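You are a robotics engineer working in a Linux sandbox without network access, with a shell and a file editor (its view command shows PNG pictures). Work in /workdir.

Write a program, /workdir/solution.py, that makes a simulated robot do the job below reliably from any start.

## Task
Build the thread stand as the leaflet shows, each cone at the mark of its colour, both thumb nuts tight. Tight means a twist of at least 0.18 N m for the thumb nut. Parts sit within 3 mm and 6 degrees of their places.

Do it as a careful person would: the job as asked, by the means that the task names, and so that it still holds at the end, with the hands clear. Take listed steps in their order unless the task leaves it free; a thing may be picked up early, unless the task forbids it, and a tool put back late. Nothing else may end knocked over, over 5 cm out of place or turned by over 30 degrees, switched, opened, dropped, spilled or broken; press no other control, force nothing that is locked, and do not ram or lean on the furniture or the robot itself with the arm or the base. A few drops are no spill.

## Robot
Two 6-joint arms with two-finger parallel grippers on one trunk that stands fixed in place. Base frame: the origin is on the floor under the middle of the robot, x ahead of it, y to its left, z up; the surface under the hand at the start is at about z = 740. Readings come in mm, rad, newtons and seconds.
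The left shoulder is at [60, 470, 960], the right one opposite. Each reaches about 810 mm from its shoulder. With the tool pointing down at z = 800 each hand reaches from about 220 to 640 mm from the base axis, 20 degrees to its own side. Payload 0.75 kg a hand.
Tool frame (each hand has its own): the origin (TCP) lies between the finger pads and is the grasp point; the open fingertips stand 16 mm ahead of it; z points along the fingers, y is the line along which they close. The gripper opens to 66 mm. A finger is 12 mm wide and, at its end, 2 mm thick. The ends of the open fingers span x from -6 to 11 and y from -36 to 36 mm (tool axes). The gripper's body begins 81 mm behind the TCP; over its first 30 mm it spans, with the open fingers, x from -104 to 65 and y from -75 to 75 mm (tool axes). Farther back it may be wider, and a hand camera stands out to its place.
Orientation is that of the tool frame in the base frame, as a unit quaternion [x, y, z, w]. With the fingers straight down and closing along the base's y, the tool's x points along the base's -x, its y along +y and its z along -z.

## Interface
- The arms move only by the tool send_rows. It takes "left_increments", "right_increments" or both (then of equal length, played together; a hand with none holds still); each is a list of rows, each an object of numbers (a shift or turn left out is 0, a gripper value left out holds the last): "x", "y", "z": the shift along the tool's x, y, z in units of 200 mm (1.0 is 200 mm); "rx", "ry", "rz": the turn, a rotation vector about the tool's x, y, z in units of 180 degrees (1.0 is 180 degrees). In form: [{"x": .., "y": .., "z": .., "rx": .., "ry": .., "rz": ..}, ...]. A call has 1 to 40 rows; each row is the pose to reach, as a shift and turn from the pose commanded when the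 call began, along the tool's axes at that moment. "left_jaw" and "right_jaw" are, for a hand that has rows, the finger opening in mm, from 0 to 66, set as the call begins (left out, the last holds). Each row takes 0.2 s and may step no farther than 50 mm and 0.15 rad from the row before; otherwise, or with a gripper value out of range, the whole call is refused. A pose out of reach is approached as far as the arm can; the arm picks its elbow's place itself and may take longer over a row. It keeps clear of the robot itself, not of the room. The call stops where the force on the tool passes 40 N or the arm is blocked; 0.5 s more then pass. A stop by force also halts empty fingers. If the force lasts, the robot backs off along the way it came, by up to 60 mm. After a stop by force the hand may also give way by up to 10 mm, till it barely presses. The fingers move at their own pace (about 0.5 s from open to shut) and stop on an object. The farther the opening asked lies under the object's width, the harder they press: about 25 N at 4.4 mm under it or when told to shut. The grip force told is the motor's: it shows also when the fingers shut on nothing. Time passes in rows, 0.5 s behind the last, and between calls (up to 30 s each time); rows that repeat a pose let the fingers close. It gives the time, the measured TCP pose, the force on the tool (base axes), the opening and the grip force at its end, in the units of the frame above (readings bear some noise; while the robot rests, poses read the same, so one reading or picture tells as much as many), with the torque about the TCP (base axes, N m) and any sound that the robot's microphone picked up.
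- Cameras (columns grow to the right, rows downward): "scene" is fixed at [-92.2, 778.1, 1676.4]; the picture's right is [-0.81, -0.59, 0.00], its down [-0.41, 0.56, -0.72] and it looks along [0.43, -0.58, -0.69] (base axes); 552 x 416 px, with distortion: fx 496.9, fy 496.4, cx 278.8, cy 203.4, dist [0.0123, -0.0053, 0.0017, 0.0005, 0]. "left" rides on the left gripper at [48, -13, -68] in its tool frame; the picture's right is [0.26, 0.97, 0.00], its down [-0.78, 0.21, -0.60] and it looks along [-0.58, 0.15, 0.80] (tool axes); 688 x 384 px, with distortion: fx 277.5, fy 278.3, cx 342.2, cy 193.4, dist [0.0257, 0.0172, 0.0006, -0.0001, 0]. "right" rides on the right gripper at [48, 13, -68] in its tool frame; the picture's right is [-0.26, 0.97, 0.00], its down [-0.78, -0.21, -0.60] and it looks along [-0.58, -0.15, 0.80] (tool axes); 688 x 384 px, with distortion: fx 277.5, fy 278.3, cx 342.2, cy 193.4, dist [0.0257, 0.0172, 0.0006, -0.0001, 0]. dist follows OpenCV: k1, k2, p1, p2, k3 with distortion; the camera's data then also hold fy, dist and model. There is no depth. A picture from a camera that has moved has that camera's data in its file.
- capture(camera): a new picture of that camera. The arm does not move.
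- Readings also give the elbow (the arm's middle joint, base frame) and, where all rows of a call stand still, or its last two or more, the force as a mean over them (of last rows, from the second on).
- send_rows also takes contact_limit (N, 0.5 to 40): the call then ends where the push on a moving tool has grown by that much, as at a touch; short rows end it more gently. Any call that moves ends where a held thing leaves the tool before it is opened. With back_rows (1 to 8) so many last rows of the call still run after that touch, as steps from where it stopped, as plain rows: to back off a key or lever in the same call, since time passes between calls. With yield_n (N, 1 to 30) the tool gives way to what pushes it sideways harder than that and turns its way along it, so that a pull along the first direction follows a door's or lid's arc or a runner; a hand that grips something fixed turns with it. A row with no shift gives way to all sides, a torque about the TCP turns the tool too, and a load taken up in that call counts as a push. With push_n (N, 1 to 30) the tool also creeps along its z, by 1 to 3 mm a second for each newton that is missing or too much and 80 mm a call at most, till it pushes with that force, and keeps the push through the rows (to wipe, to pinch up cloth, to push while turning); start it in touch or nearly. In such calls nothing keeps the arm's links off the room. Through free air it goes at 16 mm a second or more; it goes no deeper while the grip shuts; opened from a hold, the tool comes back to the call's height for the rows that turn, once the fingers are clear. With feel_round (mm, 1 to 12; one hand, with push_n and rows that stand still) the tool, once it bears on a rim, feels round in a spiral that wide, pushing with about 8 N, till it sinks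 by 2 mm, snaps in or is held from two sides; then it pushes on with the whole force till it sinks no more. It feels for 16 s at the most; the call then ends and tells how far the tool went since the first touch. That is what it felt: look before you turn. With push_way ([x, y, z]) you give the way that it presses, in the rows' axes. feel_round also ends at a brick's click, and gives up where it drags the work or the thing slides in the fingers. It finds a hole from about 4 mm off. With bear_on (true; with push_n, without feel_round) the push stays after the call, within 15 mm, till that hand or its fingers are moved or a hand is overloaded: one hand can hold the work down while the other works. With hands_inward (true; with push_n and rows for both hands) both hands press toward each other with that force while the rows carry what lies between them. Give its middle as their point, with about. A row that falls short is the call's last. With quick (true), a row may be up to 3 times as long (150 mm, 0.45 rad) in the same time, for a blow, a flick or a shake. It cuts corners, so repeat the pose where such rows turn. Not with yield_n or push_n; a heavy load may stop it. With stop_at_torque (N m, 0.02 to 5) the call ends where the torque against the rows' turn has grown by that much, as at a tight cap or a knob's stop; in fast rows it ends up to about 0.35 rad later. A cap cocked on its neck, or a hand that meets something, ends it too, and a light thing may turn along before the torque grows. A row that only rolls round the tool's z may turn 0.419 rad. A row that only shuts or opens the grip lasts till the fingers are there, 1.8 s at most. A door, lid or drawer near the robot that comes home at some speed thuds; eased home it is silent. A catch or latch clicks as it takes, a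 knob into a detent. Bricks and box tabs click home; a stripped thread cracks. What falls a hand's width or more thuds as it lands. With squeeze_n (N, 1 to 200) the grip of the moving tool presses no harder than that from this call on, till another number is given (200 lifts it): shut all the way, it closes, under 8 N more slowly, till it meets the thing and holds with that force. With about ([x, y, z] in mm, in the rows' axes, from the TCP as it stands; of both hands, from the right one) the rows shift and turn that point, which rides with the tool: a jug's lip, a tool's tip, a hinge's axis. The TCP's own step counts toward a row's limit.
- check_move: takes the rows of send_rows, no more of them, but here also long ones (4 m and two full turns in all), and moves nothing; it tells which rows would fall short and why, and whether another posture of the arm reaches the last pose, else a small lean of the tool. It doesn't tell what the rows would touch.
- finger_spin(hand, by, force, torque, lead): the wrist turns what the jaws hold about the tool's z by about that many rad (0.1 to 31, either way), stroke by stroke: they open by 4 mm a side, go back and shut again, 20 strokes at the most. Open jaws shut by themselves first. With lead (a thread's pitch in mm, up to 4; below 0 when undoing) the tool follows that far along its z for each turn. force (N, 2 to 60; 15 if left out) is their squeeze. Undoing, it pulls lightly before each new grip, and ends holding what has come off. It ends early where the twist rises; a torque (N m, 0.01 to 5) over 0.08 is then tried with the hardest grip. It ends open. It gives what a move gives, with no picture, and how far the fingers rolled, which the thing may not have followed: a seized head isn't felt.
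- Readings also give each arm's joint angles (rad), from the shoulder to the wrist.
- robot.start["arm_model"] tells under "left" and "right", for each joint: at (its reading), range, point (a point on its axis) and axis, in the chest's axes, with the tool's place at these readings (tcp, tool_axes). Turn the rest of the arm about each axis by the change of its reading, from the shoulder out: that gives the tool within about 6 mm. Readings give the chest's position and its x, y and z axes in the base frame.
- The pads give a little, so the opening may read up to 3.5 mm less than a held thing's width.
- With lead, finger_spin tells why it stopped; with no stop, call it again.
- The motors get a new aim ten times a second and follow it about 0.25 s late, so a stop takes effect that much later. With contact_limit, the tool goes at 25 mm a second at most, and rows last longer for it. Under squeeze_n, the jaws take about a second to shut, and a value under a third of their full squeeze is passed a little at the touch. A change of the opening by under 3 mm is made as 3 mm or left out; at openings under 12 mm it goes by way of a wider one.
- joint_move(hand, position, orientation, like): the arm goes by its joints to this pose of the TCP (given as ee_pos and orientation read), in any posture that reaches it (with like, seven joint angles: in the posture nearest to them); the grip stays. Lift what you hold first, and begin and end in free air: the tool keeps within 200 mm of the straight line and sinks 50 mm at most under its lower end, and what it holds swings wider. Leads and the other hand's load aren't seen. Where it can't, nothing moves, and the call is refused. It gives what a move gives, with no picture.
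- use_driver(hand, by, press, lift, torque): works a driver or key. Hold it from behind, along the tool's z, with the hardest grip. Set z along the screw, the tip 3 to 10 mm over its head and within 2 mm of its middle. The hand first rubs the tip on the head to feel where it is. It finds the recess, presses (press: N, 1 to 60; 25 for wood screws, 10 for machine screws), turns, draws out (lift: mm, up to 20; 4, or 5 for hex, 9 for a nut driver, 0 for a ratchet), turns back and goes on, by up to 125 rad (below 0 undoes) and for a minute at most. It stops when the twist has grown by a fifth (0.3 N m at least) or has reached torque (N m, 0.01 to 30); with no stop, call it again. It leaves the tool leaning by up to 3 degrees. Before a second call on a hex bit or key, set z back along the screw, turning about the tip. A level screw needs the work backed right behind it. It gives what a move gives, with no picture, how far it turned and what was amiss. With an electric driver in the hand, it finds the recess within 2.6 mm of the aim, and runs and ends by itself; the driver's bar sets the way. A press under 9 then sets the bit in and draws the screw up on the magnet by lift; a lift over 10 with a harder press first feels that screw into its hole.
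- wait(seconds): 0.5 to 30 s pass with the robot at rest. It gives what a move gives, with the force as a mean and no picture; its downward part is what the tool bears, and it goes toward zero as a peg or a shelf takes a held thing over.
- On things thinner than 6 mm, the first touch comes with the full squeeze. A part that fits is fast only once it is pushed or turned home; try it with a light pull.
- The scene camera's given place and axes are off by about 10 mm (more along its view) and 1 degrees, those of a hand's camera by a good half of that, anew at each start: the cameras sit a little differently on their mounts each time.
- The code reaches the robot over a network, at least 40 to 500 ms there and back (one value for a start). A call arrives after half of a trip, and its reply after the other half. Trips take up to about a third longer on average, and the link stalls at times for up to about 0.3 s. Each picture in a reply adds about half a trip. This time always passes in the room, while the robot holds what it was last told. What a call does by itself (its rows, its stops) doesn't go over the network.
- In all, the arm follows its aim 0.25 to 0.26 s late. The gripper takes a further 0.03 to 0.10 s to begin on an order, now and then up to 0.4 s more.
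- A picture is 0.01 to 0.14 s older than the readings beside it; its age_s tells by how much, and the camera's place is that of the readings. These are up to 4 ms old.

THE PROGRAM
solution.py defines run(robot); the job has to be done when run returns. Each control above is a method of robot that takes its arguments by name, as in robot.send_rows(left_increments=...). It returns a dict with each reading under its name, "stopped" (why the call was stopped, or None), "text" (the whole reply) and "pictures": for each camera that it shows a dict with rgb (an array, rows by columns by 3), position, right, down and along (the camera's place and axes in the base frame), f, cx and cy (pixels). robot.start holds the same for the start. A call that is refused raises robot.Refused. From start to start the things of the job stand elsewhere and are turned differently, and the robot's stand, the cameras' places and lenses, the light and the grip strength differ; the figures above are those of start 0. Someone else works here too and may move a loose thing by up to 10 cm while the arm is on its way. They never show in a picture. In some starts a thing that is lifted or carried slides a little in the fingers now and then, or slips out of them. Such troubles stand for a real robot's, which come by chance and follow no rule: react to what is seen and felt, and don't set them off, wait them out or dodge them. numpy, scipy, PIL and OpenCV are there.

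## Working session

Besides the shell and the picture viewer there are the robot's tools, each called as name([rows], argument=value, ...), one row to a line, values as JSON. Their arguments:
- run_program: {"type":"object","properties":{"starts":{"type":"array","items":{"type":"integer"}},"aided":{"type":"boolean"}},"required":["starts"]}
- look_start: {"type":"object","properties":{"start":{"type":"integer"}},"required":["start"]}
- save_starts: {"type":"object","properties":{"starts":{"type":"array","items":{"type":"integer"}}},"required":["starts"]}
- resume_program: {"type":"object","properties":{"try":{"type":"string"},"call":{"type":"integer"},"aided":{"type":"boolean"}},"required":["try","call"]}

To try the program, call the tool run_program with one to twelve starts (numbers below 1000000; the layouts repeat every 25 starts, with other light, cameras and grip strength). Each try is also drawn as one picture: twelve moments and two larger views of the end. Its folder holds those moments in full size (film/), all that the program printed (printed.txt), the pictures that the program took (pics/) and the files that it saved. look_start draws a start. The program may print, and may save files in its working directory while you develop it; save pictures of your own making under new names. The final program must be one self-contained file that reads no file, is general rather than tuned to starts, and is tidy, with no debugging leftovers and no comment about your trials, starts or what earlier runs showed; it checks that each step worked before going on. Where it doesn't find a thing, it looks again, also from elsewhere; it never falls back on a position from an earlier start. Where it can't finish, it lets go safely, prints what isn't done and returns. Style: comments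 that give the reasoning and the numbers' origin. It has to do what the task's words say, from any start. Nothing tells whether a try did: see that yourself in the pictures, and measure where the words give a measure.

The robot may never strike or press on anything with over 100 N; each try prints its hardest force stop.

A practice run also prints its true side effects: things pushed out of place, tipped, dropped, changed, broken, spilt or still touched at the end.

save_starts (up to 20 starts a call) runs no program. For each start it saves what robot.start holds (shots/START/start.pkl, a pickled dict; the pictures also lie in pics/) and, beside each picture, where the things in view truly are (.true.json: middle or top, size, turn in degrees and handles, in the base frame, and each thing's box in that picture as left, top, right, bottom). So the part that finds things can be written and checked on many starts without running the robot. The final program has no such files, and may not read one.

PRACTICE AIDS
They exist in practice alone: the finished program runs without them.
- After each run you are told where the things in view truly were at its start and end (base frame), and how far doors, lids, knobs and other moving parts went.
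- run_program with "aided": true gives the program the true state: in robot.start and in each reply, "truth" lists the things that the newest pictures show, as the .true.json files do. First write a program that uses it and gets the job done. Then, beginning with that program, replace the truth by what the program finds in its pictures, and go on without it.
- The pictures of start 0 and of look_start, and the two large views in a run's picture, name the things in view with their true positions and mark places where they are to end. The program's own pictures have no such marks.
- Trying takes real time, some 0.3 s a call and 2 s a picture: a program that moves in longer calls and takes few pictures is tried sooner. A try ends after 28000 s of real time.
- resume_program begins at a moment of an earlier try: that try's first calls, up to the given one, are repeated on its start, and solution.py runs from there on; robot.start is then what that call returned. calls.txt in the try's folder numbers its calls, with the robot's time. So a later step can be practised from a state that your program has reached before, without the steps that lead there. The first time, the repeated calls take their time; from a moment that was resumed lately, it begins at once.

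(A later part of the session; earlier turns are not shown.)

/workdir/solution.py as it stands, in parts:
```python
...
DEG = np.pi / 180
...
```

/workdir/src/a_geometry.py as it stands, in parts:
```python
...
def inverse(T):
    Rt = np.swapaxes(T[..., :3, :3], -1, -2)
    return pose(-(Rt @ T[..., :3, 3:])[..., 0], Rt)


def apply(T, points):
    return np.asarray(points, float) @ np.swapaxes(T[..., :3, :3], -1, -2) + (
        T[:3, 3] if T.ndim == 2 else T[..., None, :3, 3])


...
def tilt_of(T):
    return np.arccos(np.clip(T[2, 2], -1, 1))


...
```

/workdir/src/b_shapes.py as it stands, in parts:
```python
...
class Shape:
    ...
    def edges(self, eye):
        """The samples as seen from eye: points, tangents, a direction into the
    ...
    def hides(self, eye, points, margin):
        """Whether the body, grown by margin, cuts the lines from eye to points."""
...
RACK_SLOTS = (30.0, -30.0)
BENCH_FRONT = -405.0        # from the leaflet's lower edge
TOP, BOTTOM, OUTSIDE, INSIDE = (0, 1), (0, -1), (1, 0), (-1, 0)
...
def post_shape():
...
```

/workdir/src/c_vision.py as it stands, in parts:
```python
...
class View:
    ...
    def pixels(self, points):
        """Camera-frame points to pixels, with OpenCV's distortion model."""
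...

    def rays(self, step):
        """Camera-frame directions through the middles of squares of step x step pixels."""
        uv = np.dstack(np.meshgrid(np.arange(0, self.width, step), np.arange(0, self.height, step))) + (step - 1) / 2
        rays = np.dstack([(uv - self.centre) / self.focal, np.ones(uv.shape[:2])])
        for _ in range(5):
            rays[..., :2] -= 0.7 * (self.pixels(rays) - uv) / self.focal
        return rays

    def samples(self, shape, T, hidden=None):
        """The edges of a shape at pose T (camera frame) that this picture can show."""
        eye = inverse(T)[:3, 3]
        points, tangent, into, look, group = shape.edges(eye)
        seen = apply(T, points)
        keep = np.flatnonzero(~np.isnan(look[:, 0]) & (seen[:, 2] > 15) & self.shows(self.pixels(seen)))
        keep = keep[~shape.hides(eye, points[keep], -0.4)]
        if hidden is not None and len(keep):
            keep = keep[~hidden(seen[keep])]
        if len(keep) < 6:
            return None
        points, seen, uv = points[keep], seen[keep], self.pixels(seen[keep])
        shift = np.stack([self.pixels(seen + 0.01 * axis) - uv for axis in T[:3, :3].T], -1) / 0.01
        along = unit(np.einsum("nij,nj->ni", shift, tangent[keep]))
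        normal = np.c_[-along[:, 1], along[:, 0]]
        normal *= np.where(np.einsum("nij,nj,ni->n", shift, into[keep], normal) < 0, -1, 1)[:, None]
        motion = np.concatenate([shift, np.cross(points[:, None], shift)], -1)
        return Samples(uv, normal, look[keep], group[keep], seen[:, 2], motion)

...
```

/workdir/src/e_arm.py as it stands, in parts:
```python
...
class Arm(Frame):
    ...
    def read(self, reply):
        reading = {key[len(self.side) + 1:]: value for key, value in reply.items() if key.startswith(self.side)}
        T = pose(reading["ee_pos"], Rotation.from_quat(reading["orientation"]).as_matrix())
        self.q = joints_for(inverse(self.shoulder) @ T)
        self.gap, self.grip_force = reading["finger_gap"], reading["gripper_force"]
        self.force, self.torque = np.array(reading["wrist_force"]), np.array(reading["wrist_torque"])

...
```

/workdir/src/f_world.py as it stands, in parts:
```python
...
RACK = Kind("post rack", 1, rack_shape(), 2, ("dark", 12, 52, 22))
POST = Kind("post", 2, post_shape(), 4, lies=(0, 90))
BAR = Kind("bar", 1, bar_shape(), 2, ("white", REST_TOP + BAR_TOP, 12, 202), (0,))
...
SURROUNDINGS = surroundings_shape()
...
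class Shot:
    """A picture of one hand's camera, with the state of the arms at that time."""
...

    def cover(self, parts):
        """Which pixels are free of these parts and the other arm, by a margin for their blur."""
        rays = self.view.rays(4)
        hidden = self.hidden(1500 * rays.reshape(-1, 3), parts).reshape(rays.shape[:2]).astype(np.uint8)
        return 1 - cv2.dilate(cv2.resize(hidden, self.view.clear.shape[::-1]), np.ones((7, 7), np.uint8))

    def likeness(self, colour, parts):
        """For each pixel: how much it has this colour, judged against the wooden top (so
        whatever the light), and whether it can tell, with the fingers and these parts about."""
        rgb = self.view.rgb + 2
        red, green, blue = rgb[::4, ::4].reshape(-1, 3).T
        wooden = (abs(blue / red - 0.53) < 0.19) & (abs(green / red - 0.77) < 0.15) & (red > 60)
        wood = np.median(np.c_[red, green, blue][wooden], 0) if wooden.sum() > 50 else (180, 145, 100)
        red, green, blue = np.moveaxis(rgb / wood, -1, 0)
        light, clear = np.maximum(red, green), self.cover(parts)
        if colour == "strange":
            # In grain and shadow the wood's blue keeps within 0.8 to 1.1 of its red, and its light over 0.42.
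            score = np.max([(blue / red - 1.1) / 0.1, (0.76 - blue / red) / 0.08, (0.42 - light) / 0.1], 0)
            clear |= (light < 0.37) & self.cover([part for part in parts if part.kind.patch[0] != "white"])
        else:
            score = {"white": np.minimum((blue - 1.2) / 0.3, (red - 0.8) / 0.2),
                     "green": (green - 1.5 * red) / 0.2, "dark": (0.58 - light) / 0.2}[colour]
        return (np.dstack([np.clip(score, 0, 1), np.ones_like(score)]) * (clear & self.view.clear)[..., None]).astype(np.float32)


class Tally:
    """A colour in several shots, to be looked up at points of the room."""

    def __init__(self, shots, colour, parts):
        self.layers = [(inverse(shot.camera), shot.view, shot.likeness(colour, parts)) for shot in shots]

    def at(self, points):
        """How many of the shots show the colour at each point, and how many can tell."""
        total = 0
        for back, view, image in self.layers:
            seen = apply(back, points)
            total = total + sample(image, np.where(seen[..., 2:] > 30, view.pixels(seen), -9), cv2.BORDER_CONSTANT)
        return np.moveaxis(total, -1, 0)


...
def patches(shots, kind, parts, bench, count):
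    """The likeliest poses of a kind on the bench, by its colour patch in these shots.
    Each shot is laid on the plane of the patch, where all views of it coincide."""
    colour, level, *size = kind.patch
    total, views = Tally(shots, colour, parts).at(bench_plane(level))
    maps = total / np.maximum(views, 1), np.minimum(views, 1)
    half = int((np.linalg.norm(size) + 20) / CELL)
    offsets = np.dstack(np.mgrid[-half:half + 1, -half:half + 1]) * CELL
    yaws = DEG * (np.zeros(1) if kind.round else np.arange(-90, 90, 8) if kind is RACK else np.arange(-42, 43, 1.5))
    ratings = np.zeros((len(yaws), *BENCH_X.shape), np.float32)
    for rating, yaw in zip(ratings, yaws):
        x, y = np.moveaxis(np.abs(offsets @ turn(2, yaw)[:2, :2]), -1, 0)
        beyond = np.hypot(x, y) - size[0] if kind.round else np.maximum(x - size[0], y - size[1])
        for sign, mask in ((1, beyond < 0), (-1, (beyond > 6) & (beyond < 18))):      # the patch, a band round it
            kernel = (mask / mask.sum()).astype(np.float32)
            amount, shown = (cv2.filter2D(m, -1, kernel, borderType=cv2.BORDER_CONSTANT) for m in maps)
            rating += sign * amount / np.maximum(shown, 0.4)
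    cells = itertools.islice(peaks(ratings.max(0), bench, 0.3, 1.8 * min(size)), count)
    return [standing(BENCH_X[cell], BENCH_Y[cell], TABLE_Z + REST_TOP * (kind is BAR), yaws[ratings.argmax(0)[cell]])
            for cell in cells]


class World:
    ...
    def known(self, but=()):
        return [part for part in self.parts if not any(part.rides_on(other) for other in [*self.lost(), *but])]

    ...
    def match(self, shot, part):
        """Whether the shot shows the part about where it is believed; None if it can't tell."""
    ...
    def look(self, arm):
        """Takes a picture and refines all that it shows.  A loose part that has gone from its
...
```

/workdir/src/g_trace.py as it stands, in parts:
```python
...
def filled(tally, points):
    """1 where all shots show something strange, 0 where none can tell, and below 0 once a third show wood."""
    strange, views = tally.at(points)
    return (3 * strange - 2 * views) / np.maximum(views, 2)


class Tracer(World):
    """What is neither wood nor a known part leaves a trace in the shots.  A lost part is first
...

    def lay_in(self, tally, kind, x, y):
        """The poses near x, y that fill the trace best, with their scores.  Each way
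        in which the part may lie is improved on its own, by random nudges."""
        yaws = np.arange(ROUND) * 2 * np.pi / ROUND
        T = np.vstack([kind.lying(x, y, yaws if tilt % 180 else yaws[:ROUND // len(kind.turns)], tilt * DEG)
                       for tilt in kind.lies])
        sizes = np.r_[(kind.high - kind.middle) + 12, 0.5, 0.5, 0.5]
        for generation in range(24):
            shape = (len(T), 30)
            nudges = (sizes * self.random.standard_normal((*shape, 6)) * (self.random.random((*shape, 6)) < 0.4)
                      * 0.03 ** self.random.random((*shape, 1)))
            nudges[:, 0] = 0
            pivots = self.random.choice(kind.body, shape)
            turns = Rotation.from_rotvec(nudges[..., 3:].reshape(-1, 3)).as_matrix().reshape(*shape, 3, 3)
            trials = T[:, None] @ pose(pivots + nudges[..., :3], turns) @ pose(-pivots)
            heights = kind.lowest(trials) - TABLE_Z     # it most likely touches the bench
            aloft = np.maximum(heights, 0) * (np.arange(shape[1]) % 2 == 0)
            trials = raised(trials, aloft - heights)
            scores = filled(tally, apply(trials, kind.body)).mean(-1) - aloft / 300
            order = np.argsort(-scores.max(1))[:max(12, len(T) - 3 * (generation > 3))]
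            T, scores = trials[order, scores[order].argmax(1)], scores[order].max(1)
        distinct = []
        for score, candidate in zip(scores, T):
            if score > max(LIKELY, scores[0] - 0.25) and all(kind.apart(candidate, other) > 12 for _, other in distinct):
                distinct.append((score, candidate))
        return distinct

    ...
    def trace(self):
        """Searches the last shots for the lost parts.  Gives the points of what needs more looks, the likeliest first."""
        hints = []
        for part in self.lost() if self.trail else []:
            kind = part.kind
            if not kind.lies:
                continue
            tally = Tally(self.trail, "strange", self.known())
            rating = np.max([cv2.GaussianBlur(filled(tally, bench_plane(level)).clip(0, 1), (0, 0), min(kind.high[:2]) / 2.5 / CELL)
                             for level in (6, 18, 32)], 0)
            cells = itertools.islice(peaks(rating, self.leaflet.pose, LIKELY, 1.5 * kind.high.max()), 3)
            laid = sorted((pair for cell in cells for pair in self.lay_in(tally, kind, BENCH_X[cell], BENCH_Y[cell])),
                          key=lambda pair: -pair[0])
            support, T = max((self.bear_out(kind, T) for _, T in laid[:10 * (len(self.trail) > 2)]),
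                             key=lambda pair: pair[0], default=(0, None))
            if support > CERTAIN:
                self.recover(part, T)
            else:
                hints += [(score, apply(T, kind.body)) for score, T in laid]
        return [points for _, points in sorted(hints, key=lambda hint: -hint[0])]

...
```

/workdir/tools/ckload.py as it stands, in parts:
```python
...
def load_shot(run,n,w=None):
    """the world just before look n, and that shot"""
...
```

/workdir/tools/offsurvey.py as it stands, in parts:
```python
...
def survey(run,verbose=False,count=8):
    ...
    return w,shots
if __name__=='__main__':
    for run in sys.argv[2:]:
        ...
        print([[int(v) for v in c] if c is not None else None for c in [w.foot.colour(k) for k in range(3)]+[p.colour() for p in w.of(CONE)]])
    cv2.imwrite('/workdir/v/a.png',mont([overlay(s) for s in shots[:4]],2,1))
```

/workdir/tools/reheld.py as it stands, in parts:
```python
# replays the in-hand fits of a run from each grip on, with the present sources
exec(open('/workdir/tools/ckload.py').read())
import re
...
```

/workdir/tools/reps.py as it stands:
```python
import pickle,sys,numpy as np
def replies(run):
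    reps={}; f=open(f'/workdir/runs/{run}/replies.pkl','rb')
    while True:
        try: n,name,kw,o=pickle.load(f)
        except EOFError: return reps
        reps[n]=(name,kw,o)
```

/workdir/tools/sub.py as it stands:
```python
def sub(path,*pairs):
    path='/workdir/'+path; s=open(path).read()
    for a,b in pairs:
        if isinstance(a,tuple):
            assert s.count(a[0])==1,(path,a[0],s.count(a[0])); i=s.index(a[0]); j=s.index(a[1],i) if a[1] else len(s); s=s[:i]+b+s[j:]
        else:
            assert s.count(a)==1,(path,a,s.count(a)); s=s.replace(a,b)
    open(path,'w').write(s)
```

```bash
cd /workdir; cat > tools/offtrace.py <<'E'
exec(open('/workdir/tools/ckload.py').read())
def drawpose(sh,kind,T,im,col):
    S=inverse(sh.camera)@T; pts,_,_,look,_=kind.shape.edges(inverse(S)[:3,3]); uv=sh.view.pixels(apply(S,pts[~np.isnan(look[:,0])]))
    for p in uv: cv2.circle(im,tuple((np.clip(p,-50,2000)*16).astype(int)),10,col,-1,cv2.LINE_AA,4)
def desc(kind,T): return f'{apply(T,kind.middle).round()} tilt {tilt_of(T)/DEG:.0f} az {np.arctan2(T[1,2],T[0,2])/DEG:.0f}'
def test(run,ns,verbose=True,pic=None):
    w,_=load_shot(run,ns[0]); w.trail=[]
    for p in w.parts: p.strayed=True
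    lost=w.lost(); kind=lost[0].kind; _b=Tracer.bear_out; _l=Tracer.lay_in
    def bear(s,kind,T):
        r=_b(s,kind,T)
        if verbose: print('     ',desc(kind,T),'fill %.2f'%filled(Tally(s.trail,'strange',s.known()),apply(T,kind.body)).mean(),'->',desc(kind,r[1]),'%.2f'%r[0])
        return r
    Tracer.bear_out=bear
    for n in ns:
        _,sh=load_shot(run,n,w)
        for p in w.known([w.rests]): w.match(sh,p)
        w.trail=w.trail[-5:]+[sh]; shots=list(w.trail); t=time.time(); known=w.known(); hints=w.trace()
        print(n,'%.1fs'%(time.time()-t),'hints',[h.mean(0).round().tolist() for h in hints[:4]],'' if w.lost() else 'FOUND '+desc(kind,lost[0].pose))
        if not w.lost(): break
    Tracer.bear_out=_b
    if pic:
        ims=[]
        for sh in shots[-4:]:
            im=np.clip(sh.view.rgb*sh.view.gain,0,255).astype(np.uint8)[:,:,::-1].copy(); m=sh.likeness('strange',known)
            if not lost[0].lost: drawpose(sh,kind,lost[0].pose,im,(255,0,255))
            ims.append(np.hstack([im,np.dstack([m[...,1]*100,m[...,0]*255,m[...,0]*255]).astype(np.uint8)]))
        cv2.imwrite(pic,np.vstack(ims))
    return w
if __name__=='__main__': test(sys.argv[1],list(map(int,sys.argv[2:])),pic='/workdir/v/a.png')
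E
OMP_NUM_THREADS=1 python tools/offtrace.py 017_start7 393 396 399 402 405 407 409;  OMP_NUM_THREADS=1 python tools/offtrace.py 017_start5 176 180 182 185 189 191
```

```text
393 0.3s hints [[918.0, 455.0, 803.0], [857.0, 440.0, 803.0], [854.0, 447.0, 804.0], [848.0, 461.0, 806.0]] 
396 0.5s hints [[141.0, 254.0, 786.0], [128.0, 288.0, 778.0], [115.0, 285.0, 788.0], [142.0, 255.0, 796.0]] 
      [ 690. -249.  773.] tilt 98 az 1 fill 0.84 -> [ 690. -249.  773.] tilt 98 az 1 0.00
      [ 686. -252.  774.] tilt 102 az 10 fill 0.82 -> [ 686. -252.  774.] tilt 102 az 10 0.00
      [ 643. -250.  775.] tilt 96 az 171 fill 0.80 -> [ 643. -250.  775.] tilt 96 az 171 0.00
      [ 653. -249.  772.] tilt 99 az 177 fill 0.80 -> [ 653. -249.  772.] tilt 99 az 177 0.00
      [ 648. -256.  831.] tilt 6 az 0 fill 0.78 -> [ 648. -256.  831.] tilt 6 az 0 0.00
      [ 673. -252.  772.] tilt 99 az 166 fill 0.77 -> [ 673. -252.  772.] tilt 99 az 166 0.00
      [ 453. -259.  825.] tilt 159 az 106 fill 0.76 -> [ 453. -259.  825.] tilt 159 az 106 0.00
      [ 675. -252.  793.] tilt 118 az 6 fill 0.76 -> [ 675. -252.  793.] tilt 118 az 6 0.00
      [ 406. -248.  792.] tilt 119 az 162 fill 0.74 -> [ 406. -248.  792.] tilt 119 az 162 0.00
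      [ 447. -255.  827.] tilt 164 az 100 fill 0.73 -> [ 447. -255.  827.] tilt 164 az 100 0.00
399 4.0s hints [[667.0, -249.0, 775.0], [663.0, -256.0, 778.0], [665.0, -254.0, 776.0], [676.0, -250.0, 774.0]] 
      [ 467. -322.  785.] tilt 113 az -66 fill 1.00 -> [ 467. -322.  785.] tilt 113 az -66 0.00
      [ 475. -328.  791.] tilt 118 az -78 fill 1.00 -> [ 475. -328.  791.] tilt 118 az -78 0.00
      [ 468. -326.  806.] tilt 131 az -85 fill 1.00 -> [ 468. -326.  806.] tilt 131 az -85 0.00
      [ 460. -317.  772.] tilt 100 az -86 fill 0.99 -> [ 460. -317.  772.] tilt 100 az -86 0.00
      [ 468. -315.  776.] tilt 104 az -90 fill 0.98 -> [ 468. -315.  776.] tilt 104 az -90 0.00
      [ 469. -265.  833.] tilt 10 az -35 fill 0.98 -> [ 469. -265.  833.] tilt 10 az -35 0.00
      [ 427. -283.  774.] tilt 102 az 132 fill 0.95 -> [ 427. -283.  774.] tilt 102 az 132 0.00
      [ 446. -303.  815.] tilt 68 az 122 fill 0.95 -> [ 446. -303.  815.] tilt 68 az 122 0.00
      [ 451. -290.  777.] tilt 104 az 120 fill 0.95 -> [ 451. -290.  777.] tilt 104 az 120 0.00
      [ 434. -283.  784.] tilt 112 az 137 fill 0.94 -> [ 434. -283.  784.] tilt 112 az 137 0.00
402 5.4s hints [[458.0, -303.0, 794.0], [470.0, -308.0, 802.0], [466.0, -308.0, 820.0], [460.0, -294.0, 776.0]] 
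      [ 468. -320.  787.] tilt 115 az -68 fill 1.00 -> [ 468. -320.  787.] tilt 115 az -68 0.00
      [ 461. -323.  777.] tilt 106 az -72 fill 1.00 -> [ 461. -323.  777.] tilt 106 az -72 0.00
      [ 459. -317.  778.] tilt 106 az -89 fill 0.99 -> [ 459. -317.  778.] tilt 106 az -89 0.00
      [ 462. -320.  783.] tilt 112 az -91 fill 0.99 -> [ 462. -320.  783.] tilt 112 az -91 0.00
      [ 453. -318.  780.] tilt 109 az -94 fill 0.98 -> [ 453. -318.  780.] tilt 109 az -94 0.00
      [ 455. -265.  831.] tilt 5 az -165 fill 0.97 -> [ 455. -265.  831.] tilt 5 az -165 0.00
      [ 472. -327.  773.] tilt 100 az -70 fill 0.97 -> [ 472. -327.  773.] tilt 100 az -70 0.00
      [ 429. -286.  778.] tilt 95 az 135 fill 0.96 -> [ 429. -286.  778.] tilt 95 az 135 0.00
      [ 459. -299.  774.] tilt 97 az 105 fill 0.95 -> [ 459. -299.  774.] tilt 97 az 105 0.00
      [ 428. -278.  777.] tilt 106 az 133 fill 0.95 -> [ 428. -278.  777.] tilt 106 az 133 0.00
405 6.2s hints [[459.0, -301.0, 796.0], [454.0, -301.0, 783.0], [459.0, -295.0, 783.0], [463.0, -298.0, 791.0]] 
      [ 472. -322.  776.] tilt 105 az -75 fill 1.00 -> [ 472. -322.  776.] tilt 105 az -75 0.00
      [ 464. -326.  785.] tilt 113 az -74 fill 1.00 -> [ 464. -326.  785.] tilt 113 az -74 0.00
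      [ 465. -325.  791.] tilt 118 az -82 fill 1.00 -> [ 465. -325.  791.] tilt 118 az -82 0.00
      [ 471. -333.  777.] tilt 105 az -67 fill 1.00 -> [ 471. -333.  777.] tilt 105 az -67 0.00
      [ 475. -326.  782.] tilt 111 az -71 fill 1.00 -> [ 475. -326.  782.] tilt 111 az -71 0.00
      [ 476. -335.  776.] tilt 105 az -72 fill 1.00 -> [ 476. -335.  776.] tilt 105 az -72 0.00
      [ 463. -290.  838.] tilt 25 az 103 fill 0.98 -> [ 463. -290.  838.] tilt 25 az 103 0.00
      [ 462. -282.  835.] tilt 14 az 31 fill 0.97 -> [ 462. -282.  835.] tilt 14 az 31 0.00
      [ 430. -279.  780.] tilt 94 az 138 fill 0.95 -> [ 430. -279.  780.] tilt 94 az 138 0.00
      [ 464. -312.  793.] tilt 85 az -59 fill 0.95 -> [ 464. -312.  793.] tilt 85 az -59 0.00
407 7.4s hints [[466.0, -301.0, 781.0], [458.0, -306.0, 793.0], [462.0, -304.0, 800.0], [462.0, -313.0, 782.0]] 
      [ 460. -318.  775.] tilt 103 az -83 fill 1.00 -> [ 460. -318.  775.] tilt 103 az -83 0.00
      [ 463. -321.  784.] tilt 112 az -84 fill 1.00 -> [ 463. -321.  784.] tilt 112 az -84 0.00
      [ 456. -264.  831.] tilt 6 az -68 fill 0.98 -> [ 456. -264.  831.] tilt 6 az -68 0.00
      [ 468. -321.  773.] tilt 101 az -94 fill 0.98 -> [ 468. -321.  773.] tilt 101 az -94 0.00
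      [144. 265. 776.] tilt 105 az -101 fill 0.98 -> [144. 265. 776.] tilt 105 az -101 0.00
      [ 463. -313.  773.] tilt 101 az -101 fill 0.97 -> [ 463. -313.  773.] tilt 101 az -101 0.00
      [ 428. -280.  774.] tilt 101 az 132 fill 0.96 -> [ 428. -280.  774.] tilt 101 az 132 0.00
      [150. 335. 781.] tilt 110 az -157 fill 0.96 -> [150. 335. 781.] tilt 110 az -157 0.00
      [ 427. -278.  772.] tilt 100 az 136 fill 0.95 -> [ 427. -278.  772.] tilt 100 az 136 0.00
      [ 450. -290.  776.] tilt 103 az 120 fill 0.95 -> [ 450. -290.  776.] tilt 103 az 120 0.00
409 7.1s hints [[458.0, -296.0, 779.0], [461.0, -299.0, 792.0], [456.0, -262.0, 808.0], [470.0, -298.0, 777.0]] 
176 0.3s hints [[329.0, -298.0, 754.0], [328.0, -297.0, 754.0], [334.0, -297.0, 761.0], [327.0, -300.0, 754.0]] 
180 0.5s hints [[515.0, -298.0, 754.0], [512.0, -298.0, 754.0], [525.0, -296.0, 754.0], [512.0, -300.0, 756.0]] 
      [ 335. -301.  757.] tilt 0 az 0 fill 1.00 -> [ 335. -301.  757.] tilt 0 az 0 0.00
      [ 353. -294.  753.] tilt 98 az 0 fill 1.00 -> [ 353. -294.  753.] tilt 98 az 0 0.00
      [ 334. -301.  754.] tilt 98 az 15 fill 1.00 -> [ 334. -301.  754.] tilt 98 az 15 0.00
      [ 331. -304.  753.] tilt 98 az 45 fill 1.00 -> [ 331. -304.  753.] tilt 98 az 45 0.00
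      [ 335. -303.  753.] tilt 98 az 75 fill 1.00 -> [ 335. -303.  753.] tilt 98 az 75 0.00
      [ 335. -301.  753.] tilt 98 az 105 fill 1.00 -> [ 335. -301.  753.] tilt 98 az 105 0.00
      [ 331. -302.  753.] tilt 99 az 153 fill 1.00 -> [ 331. -302.  753.] tilt 99 az 153 0.00
      [ 398. -301.  757.] tilt 0 az 0 fill 1.00 -> [ 398. -301.  757.] tilt 0 az 0 0.00
      [ 404. -300.  753.] tilt 98 az -4 fill 1.00 -> [ 404. -300.  753.] tilt 98 az -4 0.00
      [ 411. -298.  753.] tilt 98 az 15 fill 1.00 -> [ 411. -298.  753.] tilt 98 az 15 0.00
182 3.7s hints [[335.0, -301.0, 754.0], [350.0, -294.0, 754.0], [331.0, -302.0, 754.0], [329.0, -306.0, 754.0]] 
      [ 335. -301.  757.] tilt 0 az 0 fill 1.00 -> [ 335. -301.  757.] tilt 0 az 0 0.00
      [ 338. -301.  753.] tilt 97 az -15 fill 1.00 -> [ 338. -301.  753.] tilt 97 az -15 0.00
      [ 335. -301.  754.] tilt 100 az 30 fill 1.00 -> [ 335. -301.  754.] tilt 100 az 30 0.00
      [ 332. -311.  760.] tilt 66 az 37 fill 1.00 -> [ 332. -311.  760.] tilt 66 az 37 0.00
      [ 335. -301.  754.] tilt 97 az 76 fill 1.00 -> [ 335. -301.  754.] tilt 97 az 76 0.00
      [ 337. -302.  753.] tilt 98 az 105 fill 1.00 -> [ 337. -302.  753.] tilt 98 az 105 0.00
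      [ 335. -301.  756.] tilt 84 az 158 fill 1.00 -> [ 335. -301.  756.] tilt 84 az 158 0.00
      [ 406. -308.  762.] tilt 40 az 139 fill 1.00 -> [ 406. -308.  762.] tilt 40 az 139 0.00
      [ 406. -292.  753.] tilt 98 az 0 fill 1.00 -> [ 406. -292.  753.] tilt 98 az 0 0.00
      [ 398. -302.  754.] tilt 101 az 16 fill 1.00 -> [ 398. -302.  754.] tilt 101 az 16 0.00
185 4.8s hints [[335.0, -301.0, 754.0], [335.0, -301.0, 754.0], [333.0, -302.0, 754.0], [331.0, -313.0, 759.0]] 
      [ 338. -304.  757.] tilt 0 az 0 fill 1.00 -> [ 338. -304.  757.] tilt 0 az 0 0.00
      [ 332. -304.  754.] tilt 100 az 0 fill 1.00 -> [ 332. -304.  754.] tilt 100 az 0 0.00
      [ 338. -304.  753.] tilt 98 az 30 fill 1.00 -> [ 338. -304.  753.] tilt 98 az 30 0.00
      [ 337. -306.  753.] tilt 98 az 63 fill 1.00 -> [ 337. -306.  753.] tilt 98 az 63 0.00
      [ 342. -305.  753.] tilt 98 az 90 fill 1.00 -> [ 342. -305.  753.] tilt 98 az 90 0.00
      [ 348. -300.  753.] tilt 100 az 77 fill 1.00 -> [ 348. -300.  753.] tilt 100 az 77 0.00
      [ 338. -304.  753.] tilt 98 az 120 fill 1.00 -> [ 338. -304.  753.] tilt 98 az 120 0.00
      [ 330. -299.  753.] tilt 98 az 146 fill 1.00 -> [ 330. -299.  753.] tilt 98 az 146 0.00
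      [ 399. -301.  759.] tilt 12 az 0 fill 1.00 -> [ 399. -301.  759.] tilt 12 az 0 0.00
      [ 407. -306.  753.] tilt 98 az 0 fill 1.00 -> [ 407. -306.  753.] tilt 98 az 0 0.00
189 6.0s hints [[338.0, -304.0, 754.0], [329.0, -304.0, 754.0], [336.0, -305.0, 754.0], [336.0, -309.0, 754.0]] 
      [ 335. -301.  757.] tilt 0 az 0 fill 1.00 -> [ 335. -301.  757.] tilt 0 az 0 0.00
      [ 347. -301.  753.] tilt 98 az 0 fill 1.00 -> [ 347. -301.  753.] tilt 98 az 0 0.00
      [ 335. -301.  755.] tilt 104 az 18 fill 1.00 -> [ 335. -301.  755.] tilt 104 az 18 0.00
      [ 334. -300.  753.] tilt 98 az 52 fill 1.00 -> [ 334. -300.  753.] tilt 98 az 52 0.00
      [ 335. -296.  753.] tilt 98 az 90 fill 1.00 -> [ 335. -296.  753.] tilt 98 az 90 0.00
      [ 336. -301.  754.] tilt 98 az 120 fill 1.00 -> [ 336. -301.  754.] tilt 98 az 120 0.00
      [ 336. -299.  753.] tilt 98 az 150 fill 1.00 -> [ 336. -299.  753.] tilt 98 az 150 0.00
      [ 398. -306.  758.] tilt 6 az 114 fill 1.00 -> [ 398. -306.  758.] tilt 6 az 114 0.00
      [ 406. -297.  753.] tilt 98 az 0 fill 1.00 -> [ 406. -297.  753.] tilt 98 az 0 0.00
      [ 404. -310.  753.] tilt 98 az 32 fill 1.00 -> [ 404. -310.  753.] tilt 98 az 32 0.00
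191 7.2s hints [[335.0, -301.0, 754.0], [344.0, -301.0, 754.0], [332.0, -302.0, 756.0], [333.0, -302.0, 754.0]] 
```

View /workdir/v/a.png

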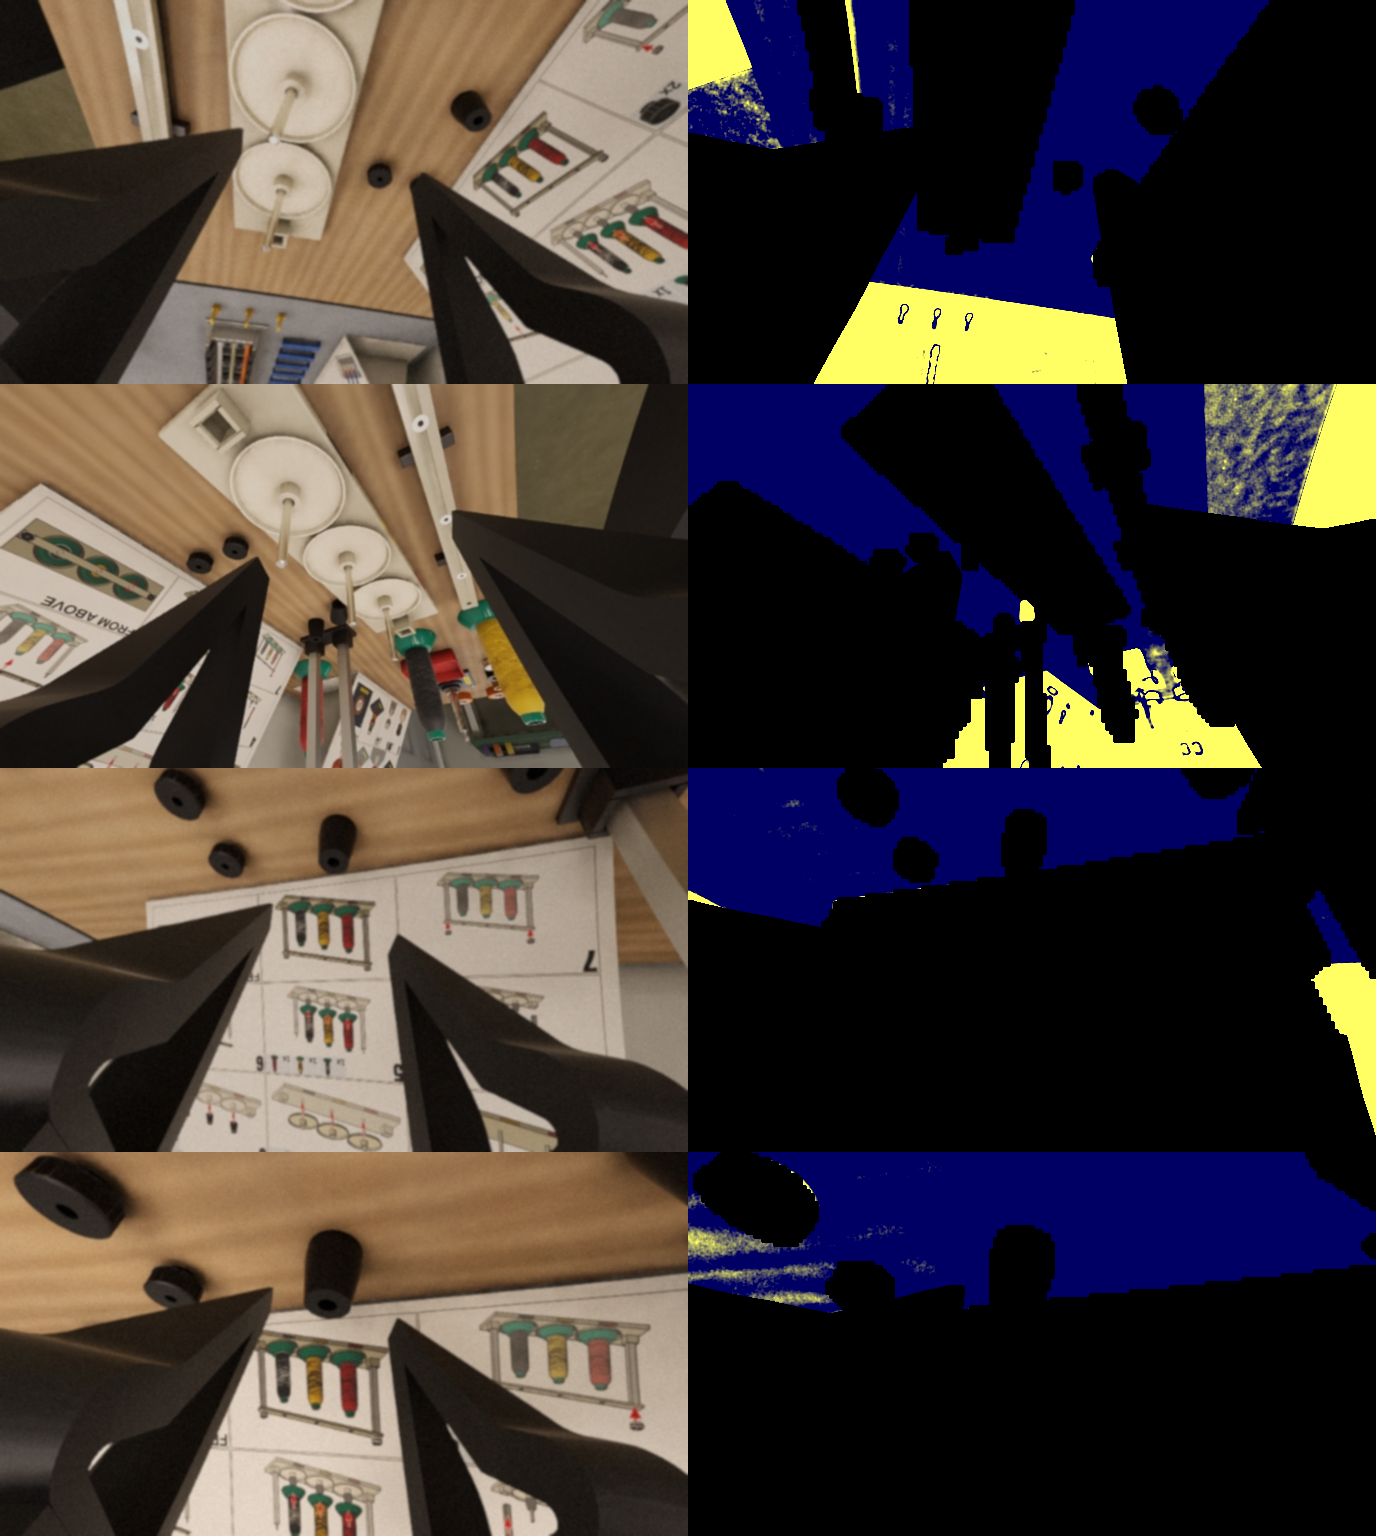

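```bash
cd /workdir; cat > /tmp/t6.py <<'E'
import sys; sys.argv=['x']; __name__='m'
exec(open('/workdir/tools/offsurvey.py').read())
ims=[]
for run in ('017_start5','017_start7','017_start9','017_start6'):
    w,shots=survey(run); X,Y=np.meshgrid(np.arange(260,-480,-2.),np.arange(720,-620,-2.),indexing='ij'); P=apply(w.leaflet.pose,np.dstack([X,Y,0*X]))
    a,b=Tally(shots,'strange',w.known()).at(P); im=np.dstack([np.minimum(b,1)*100,a/np.maximum(b,1)*255,a/np.maximum(b,1)*255]).astype(np.uint8)
    for lo,hi in SURROUNDINGS.boxes: cv2.rectangle(im,(int((720-lo[1])/2),int((260-lo[0])/2)),(int((720-hi[1])/2),int((260-hi[0])/2)),(0,0,255),1)
    ims.append(im)
cv2.imwrite('/workdir/v/a.png',np.vstack([np.hstack(ims[:2]),np.hstack(ims[2:])]))
E
python /tmp/t6.py
```

```text
(no output)
```

View /workdir/v/a.png

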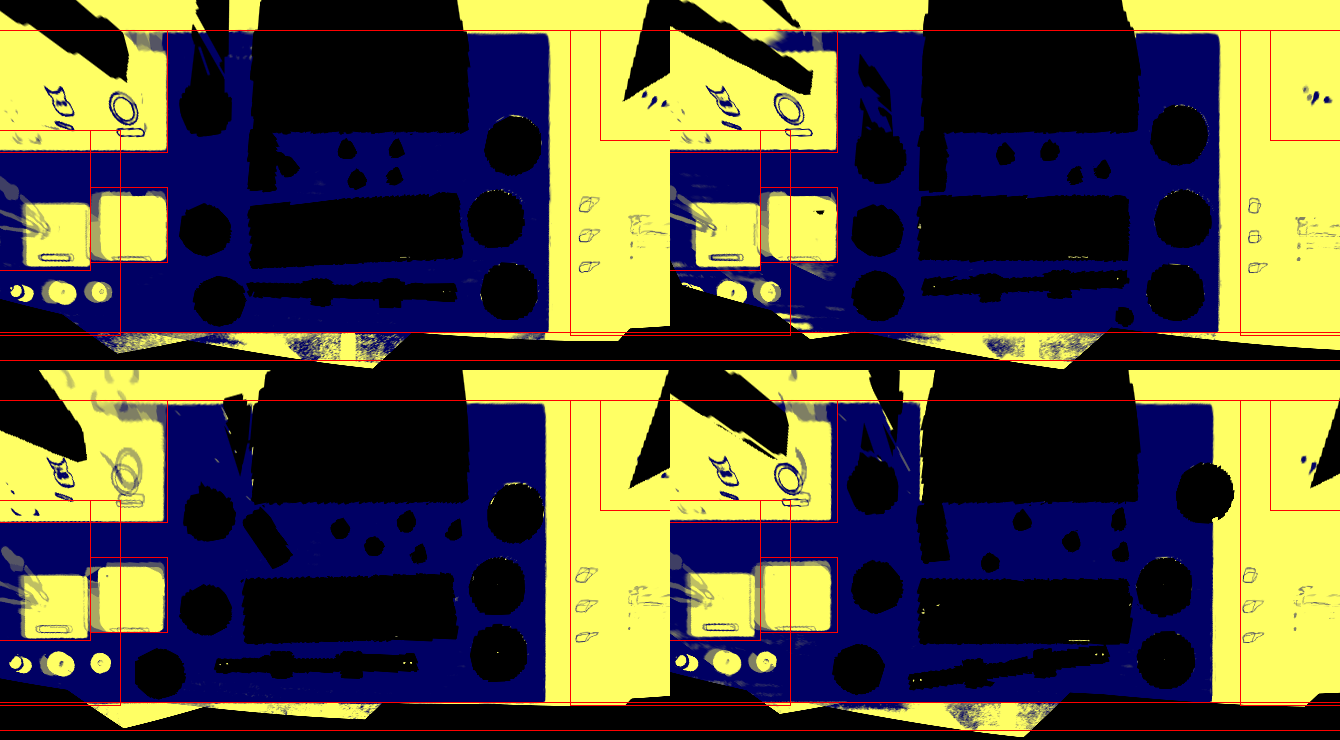

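```bash
cd /workdir; cat > /tmp/t3.py <<'E'
exec(open('/workdir/tools/sub.py').read())
sub('src/c_vision.py',
(('    def rays(self, step):','    def samples('),'''    def rays(self):
        """Camera-frame directions (n x 3) through the picture, one for 4 x 4 pixels."""
        uv = np.dstack(np.meshgrid(np.arange(1.5, self.width, 4), np.arange(1.5, self.height, 4))).reshape(-1, 2)
        rays = np.insert((uv - self.centre) / self.focal, 2, 1.0, 1)
        for _ in range(5):
            rays[:, :2] -= 0.7 * (self.pixels(rays) - uv) / self.focal
        return rays

    def without(self, rays):
        """A mask that leaves out the fingers and these of the rays, with a margin for blur."""
        hidden = cv2.resize(rays.reshape(self.height // 4, -1).astype(np.uint8), (self.width, self.height))
        return (self.clear * (1 - cv2.dilate(hidden, np.ones((7, 7), np.uint8))))[..., None]

'''))
sub('src/f_world.py',
(('    def cover(self','    def at(self'),'''    def likeness(self, colour, parts):
        """For each pixel: how much it has this colour, judged against the wooden top (so whatever
        the light), and whether it can tell, being clear of the fingers and these parts."""
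        rgb = self.view.rgb + 2
        red, green, blue = rgb[::4, ::4].reshape(-1, 3).T
        wooden = (abs(blue / red - 0.53) < 0.19) & (abs(green / red - 0.77) < 0.15) & (red > 60)
        wood = np.median(np.c_[red, green, blue][wooden], 0) if wooden.sum() > 50 else (180, 145, 100)
        red, green, blue = np.moveaxis(rgb / wood, -1, 0)
        light = np.maximum(red, green)
        # In grain and shadow the wood keeps its blue at 0.76 to 1.1 of its red, and its light over 0.42.
        score = {"white": np.minimum((blue - 1.2) / 0.3, (red - 0.8) / 0.2), "green": (green - 1.5 * red) / 0.2,
                 "dark": (0.58 - light) / 0.2,
                 "strange": np.max([blue / red - 1.1, 0.76 - blue / red, 0.42 - light], 0) / 0.1}[colour]
        clear = self.view.without(self.hidden(1500 * self.view.rays(), parts))
        return (np.dstack([np.clip(score, 0, 1), np.ones_like(score)]) * clear).astype(np.float32)


class Tally:
    """The likenesses of several shots, to be looked up at points of the room."""

    def __init__(self, likenesses):
        self.layers = [(inverse(shot.camera), shot.view, image) for shot, image in likenesses.items()]

'''),
('Tally(shots, colour, parts).at(','Tally({shot: shot.likeness(colour, parts) for shot in shots}).at('),
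('post_shape(), 4, lies=(0, 90))','post_shape(), 4, ("white",), (0, 90))'))
sub('src/b_shapes.py',('BENCH_FRONT = -405.0        # from the leaflet\'s lower edge','BENCH_FRONT, MAT_EDGE = -405.0, -355.0      # x and y from the leaflet\'s lower edge; the mat is the right neighbour\'s'))
sub('src/g_trace.py',
('''    def lay_in(''','''    def trace_in(self, shot, kind):
        """Like Shot.likeness.  On bare wood all that is strange counts.  On the
        mat, and for a dark part on white ones, only the kind's own colour does."""
        camera = inverse(self.leaflet.pose) @ shot.camera
        eye, rays = camera[:3, 3], shot.view.rays() @ camera[:3, :3].T
        ground = eye + rays * (eye[2] - 1) / np.maximum(-rays[:, 2:], 0.01)
        foreign = (ground[:, 0] < BENCH_FRONT + 6) | SURROUNDINGS.hides(eye, ground, 0)
        colour, known = kind.patch[0], self.known()
        alike = [part for part in known if (colour, part.kind.patch[0]) != ("dark", "white")]
        return np.maximum(shot.likeness("strange", known) * shot.view.without(foreign | (ground[:, 1] < MAT_EDGE)),
                          shot.likeness(colour, alike)[..., :1] * shot.view.without(foreign))

    def lay_in('''),
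('Tally(self.trail, "strange", self.known())','Tally({shot: self.trace_in(shot, kind) for shot in self.trail})'))
sub('tools/offtrace.py',("Tally(s.trail,'strange',s.known())","TALLY[0]"),
("def desc(","TALLY=[0]; _T=Tally.__init__\ndef _ti(s,*a): _T(s,*a); TALLY[0]=s\nTally.__init__=_ti\ndef desc("),
("m=sh.likeness('strange',known)","l=lost[0].lost; lost[0].lost=True; m=w.trace_in(sh,kind); lost[0].lost=l"))
E
python /tmp/t3.py;  OMP_NUM_THREADS=1 python tools/offtrace.py 017_start5 176 180 182 185 189 191 | grep -v "0.00$"; OMP_NUM_THREADS=1 python tools/offtrace.py 017_start7 393 396 399 402 405 407 409
```

```text
176 0.3s hints [] 
180 0.5s hints [[517.0, 222.0, 754.0], [515.0, 219.0, 754.0], [514.0, 220.0, 755.0], [515.0, 220.0, 755.0]] 
182 0.9s hints [[515.0, 219.0, 754.0], [518.0, 220.0, 754.0], [515.0, 220.0, 755.0], [513.0, 221.0, 754.0]] 
      [517. 220. 754.] tilt 102 az -112 fill 0.96 -> [516. 220. 753.] tilt 101 az -118 0.64
      [514. 220. 753.] tilt 99 az -124 fill 0.93 -> [516. 220. 753.] tilt 101 az -119 0.67
185 1.4s hints [] FOUND [517. 220. 753.] tilt 101 az -118
393 0.2s hints [] 
396 0.4s hints [[340.0, 397.0, 779.0], [338.0, 399.0, 783.0], [353.0, 387.0, 780.0], [360.0, 352.0, 795.0]] 
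      [354. 335. 794.] tilt 85 az -70 fill 0.57 -> [354. 335. 794.] tilt 85 az -70 0.00
      [361. 340. 786.] tilt 114 az 95 fill 0.57 -> [361. 340. 786.] tilt 114 az 95 0.00
      [361. 304. 805.] tilt 76 az -78 fill 0.55 -> [361. 304. 805.] tilt 76 az -78 0.00
      [361. 344. 787.] tilt 88 az -57 fill 0.55 -> [361. 344. 787.] tilt 88 az -57 0.00
      [363. 340. 781.] tilt 111 az 99 fill 0.55 -> [363. 340. 781.] tilt 111 az 99 0.00
      [353. 368. 783.] tilt 94 az 113 fill 0.54 -> [353. 368. 783.] tilt 94 az 113 0.00
      [354. 362. 777.] tilt 95 az 110 fill 0.53 -> [354. 362. 777.] tilt 95 az 110 0.00
      [330. 386. 778.] tilt 97 az 129 fill 0.52 -> [330. 386. 778.] tilt 97 az 129 0.00
      [366. 328. 784.] tilt 91 az -50 fill 0.51 -> [366. 328. 784.] tilt 91 az -50 0.00
      [353. 359. 772.] tilt 100 az -63 fill 0.50 -> [353. 359. 772.] tilt 100 az -63 0.00
399 1.0s hints [[347.0, 356.0, 790.0], [363.0, 319.0, 795.0], [356.0, 326.0, 798.0], [349.0, 363.0, 785.0]] 
      [351. 341. 804.] tilt 77 az -67 fill 0.57 -> [351. 341. 804.] tilt 77 az -67 0.00
      [356. 341. 798.] tilt 82 az -57 fill 0.56 -> [356. 341. 798.] tilt 82 az -57 0.00
      [349. 366. 780.] tilt 94 az 108 fill 0.55 -> [349. 366. 780.] tilt 94 az 108 0.00
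      [351. 369. 776.] tilt 104 az 110 fill 0.55 -> [351. 369. 776.] tilt 104 az 110 0.00
      [353. 323. 806.] tilt 76 az -90 fill 0.54 -> [353. 323. 806.] tilt 76 az -90 0.00
      [360. 284. 815.] tilt 68 az -89 fill 0.52 -> [360. 284. 815.] tilt 68 az -89 0.00
      [340. 385. 782.] tilt 105 az 107 fill 0.54 -> [340. 385. 782.] tilt 105 az 107 0.00
      [353. 362. 776.] tilt 105 az 96 fill 0.51 -> [353. 362. 776.] tilt 105 az 96 0.00
      [329. 403. 774.] tilt 98 az 128 fill 0.51 -> [329. 403. 774.] tilt 98 az 128 0.00
      [311. 446. 836.] tilt 39 az 100 fill 0.50 -> [311. 446. 836.] tilt 39 az 100 0.00
402 1.2s hints [[342.0, 361.0, 798.0], [345.0, 361.0, 794.0], [356.0, 344.0, 780.0], [359.0, 348.0, 780.0]] 
      [326. 394. 830.] tilt 5 az -28 fill 0.65 -> [326. 394. 830.] tilt 5 az -28 0.00
      [337. 427. 835.] tilt 42 az 85 fill 0.65 -> [337. 427. 835.] tilt 42 az 85 0.00
      [337. 393. 838.] tilt 21 az -172 fill 0.59 -> [337. 393. 838.] tilt 21 az -172 0.00
      [368. 350. 772.] tilt 99 az -44 fill 0.58 -> [368. 350. 772.] tilt 99 az -44 0.00
      [332. 322. 797.] tilt 83 az -102 fill 0.56 -> [332. 322. 797.] tilt 83 az -102 0.00
      [386. 370. 775.] tilt 103 az -25 fill 0.53 -> [386. 370. 775.] tilt 103 az -25 0.00
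      [389. 375. 781.] tilt 93 az -18 fill 0.51 -> [389. 375. 781.] tilt 93 az -18 0.00
      [320. 435. 773.] tilt 101 az 101 fill 0.51 -> [320. 435. 773.] tilt 101 az 101 0.00
      [368. 345. 781.] tilt 109 az -54 fill 0.51 -> [368. 345. 781.] tilt 109 az -54 0.00
      [354. 374. 780.] tilt 93 az 128 fill 0.48 -> [354. 374. 780.] tilt 93 az 128 0.00
405 1.6s hints [[326.0, 394.0, 807.0], [336.0, 412.0, 817.0], [344.0, 394.0, 816.0], [352.0, 366.0, 774.0]] 
      [339. 410. 837.] tilt 30 az 78 fill 0.71 -> [339. 410. 837.] tilt 30 az 78 0.00
      [336. 402. 836.] tilt 15 az 85 fill 0.69 -> [332. 395. 836.] tilt 16 az 85 0.84
      [340. 427. 831.] tilt 48 az 75 fill 0.61 -> [340. 427. 831.] tilt 48 az 75 0.00
      [331. 322. 796.] tilt 83 az -100 fill 0.60 -> [331. 322. 796.] tilt 83 az -100 0.00
      [345. 392. 812.] tilt 138 az -67 fill 0.56 -> [345. 392. 812.] tilt 138 az -67 0.00
      [369. 341. 776.] tilt 105 az -48 fill 0.56 -> [369. 341. 776.] tilt 105 az -48 0.00
      [335. 379. 813.] tilt 139 az -75 fill 0.55 -> [335. 379. 813.] tilt 139 az -75 0.00
      [386. 360. 772.] tilt 99 az -31 fill 0.55 -> [386. 360. 772.] tilt 99 az -31 0.00
      [375. 348. 781.] tilt 93 az -52 fill 0.55 -> [375. 348. 781.] tilt 93 az -52 0.00
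      [377. 352. 798.] tilt 82 az -47 fill 0.54 -> [377. 352. 798.] tilt 82 az -47 0.00
407 2.0s hints [] FOUND [332. 395. 836.] tilt 16 az 85
```

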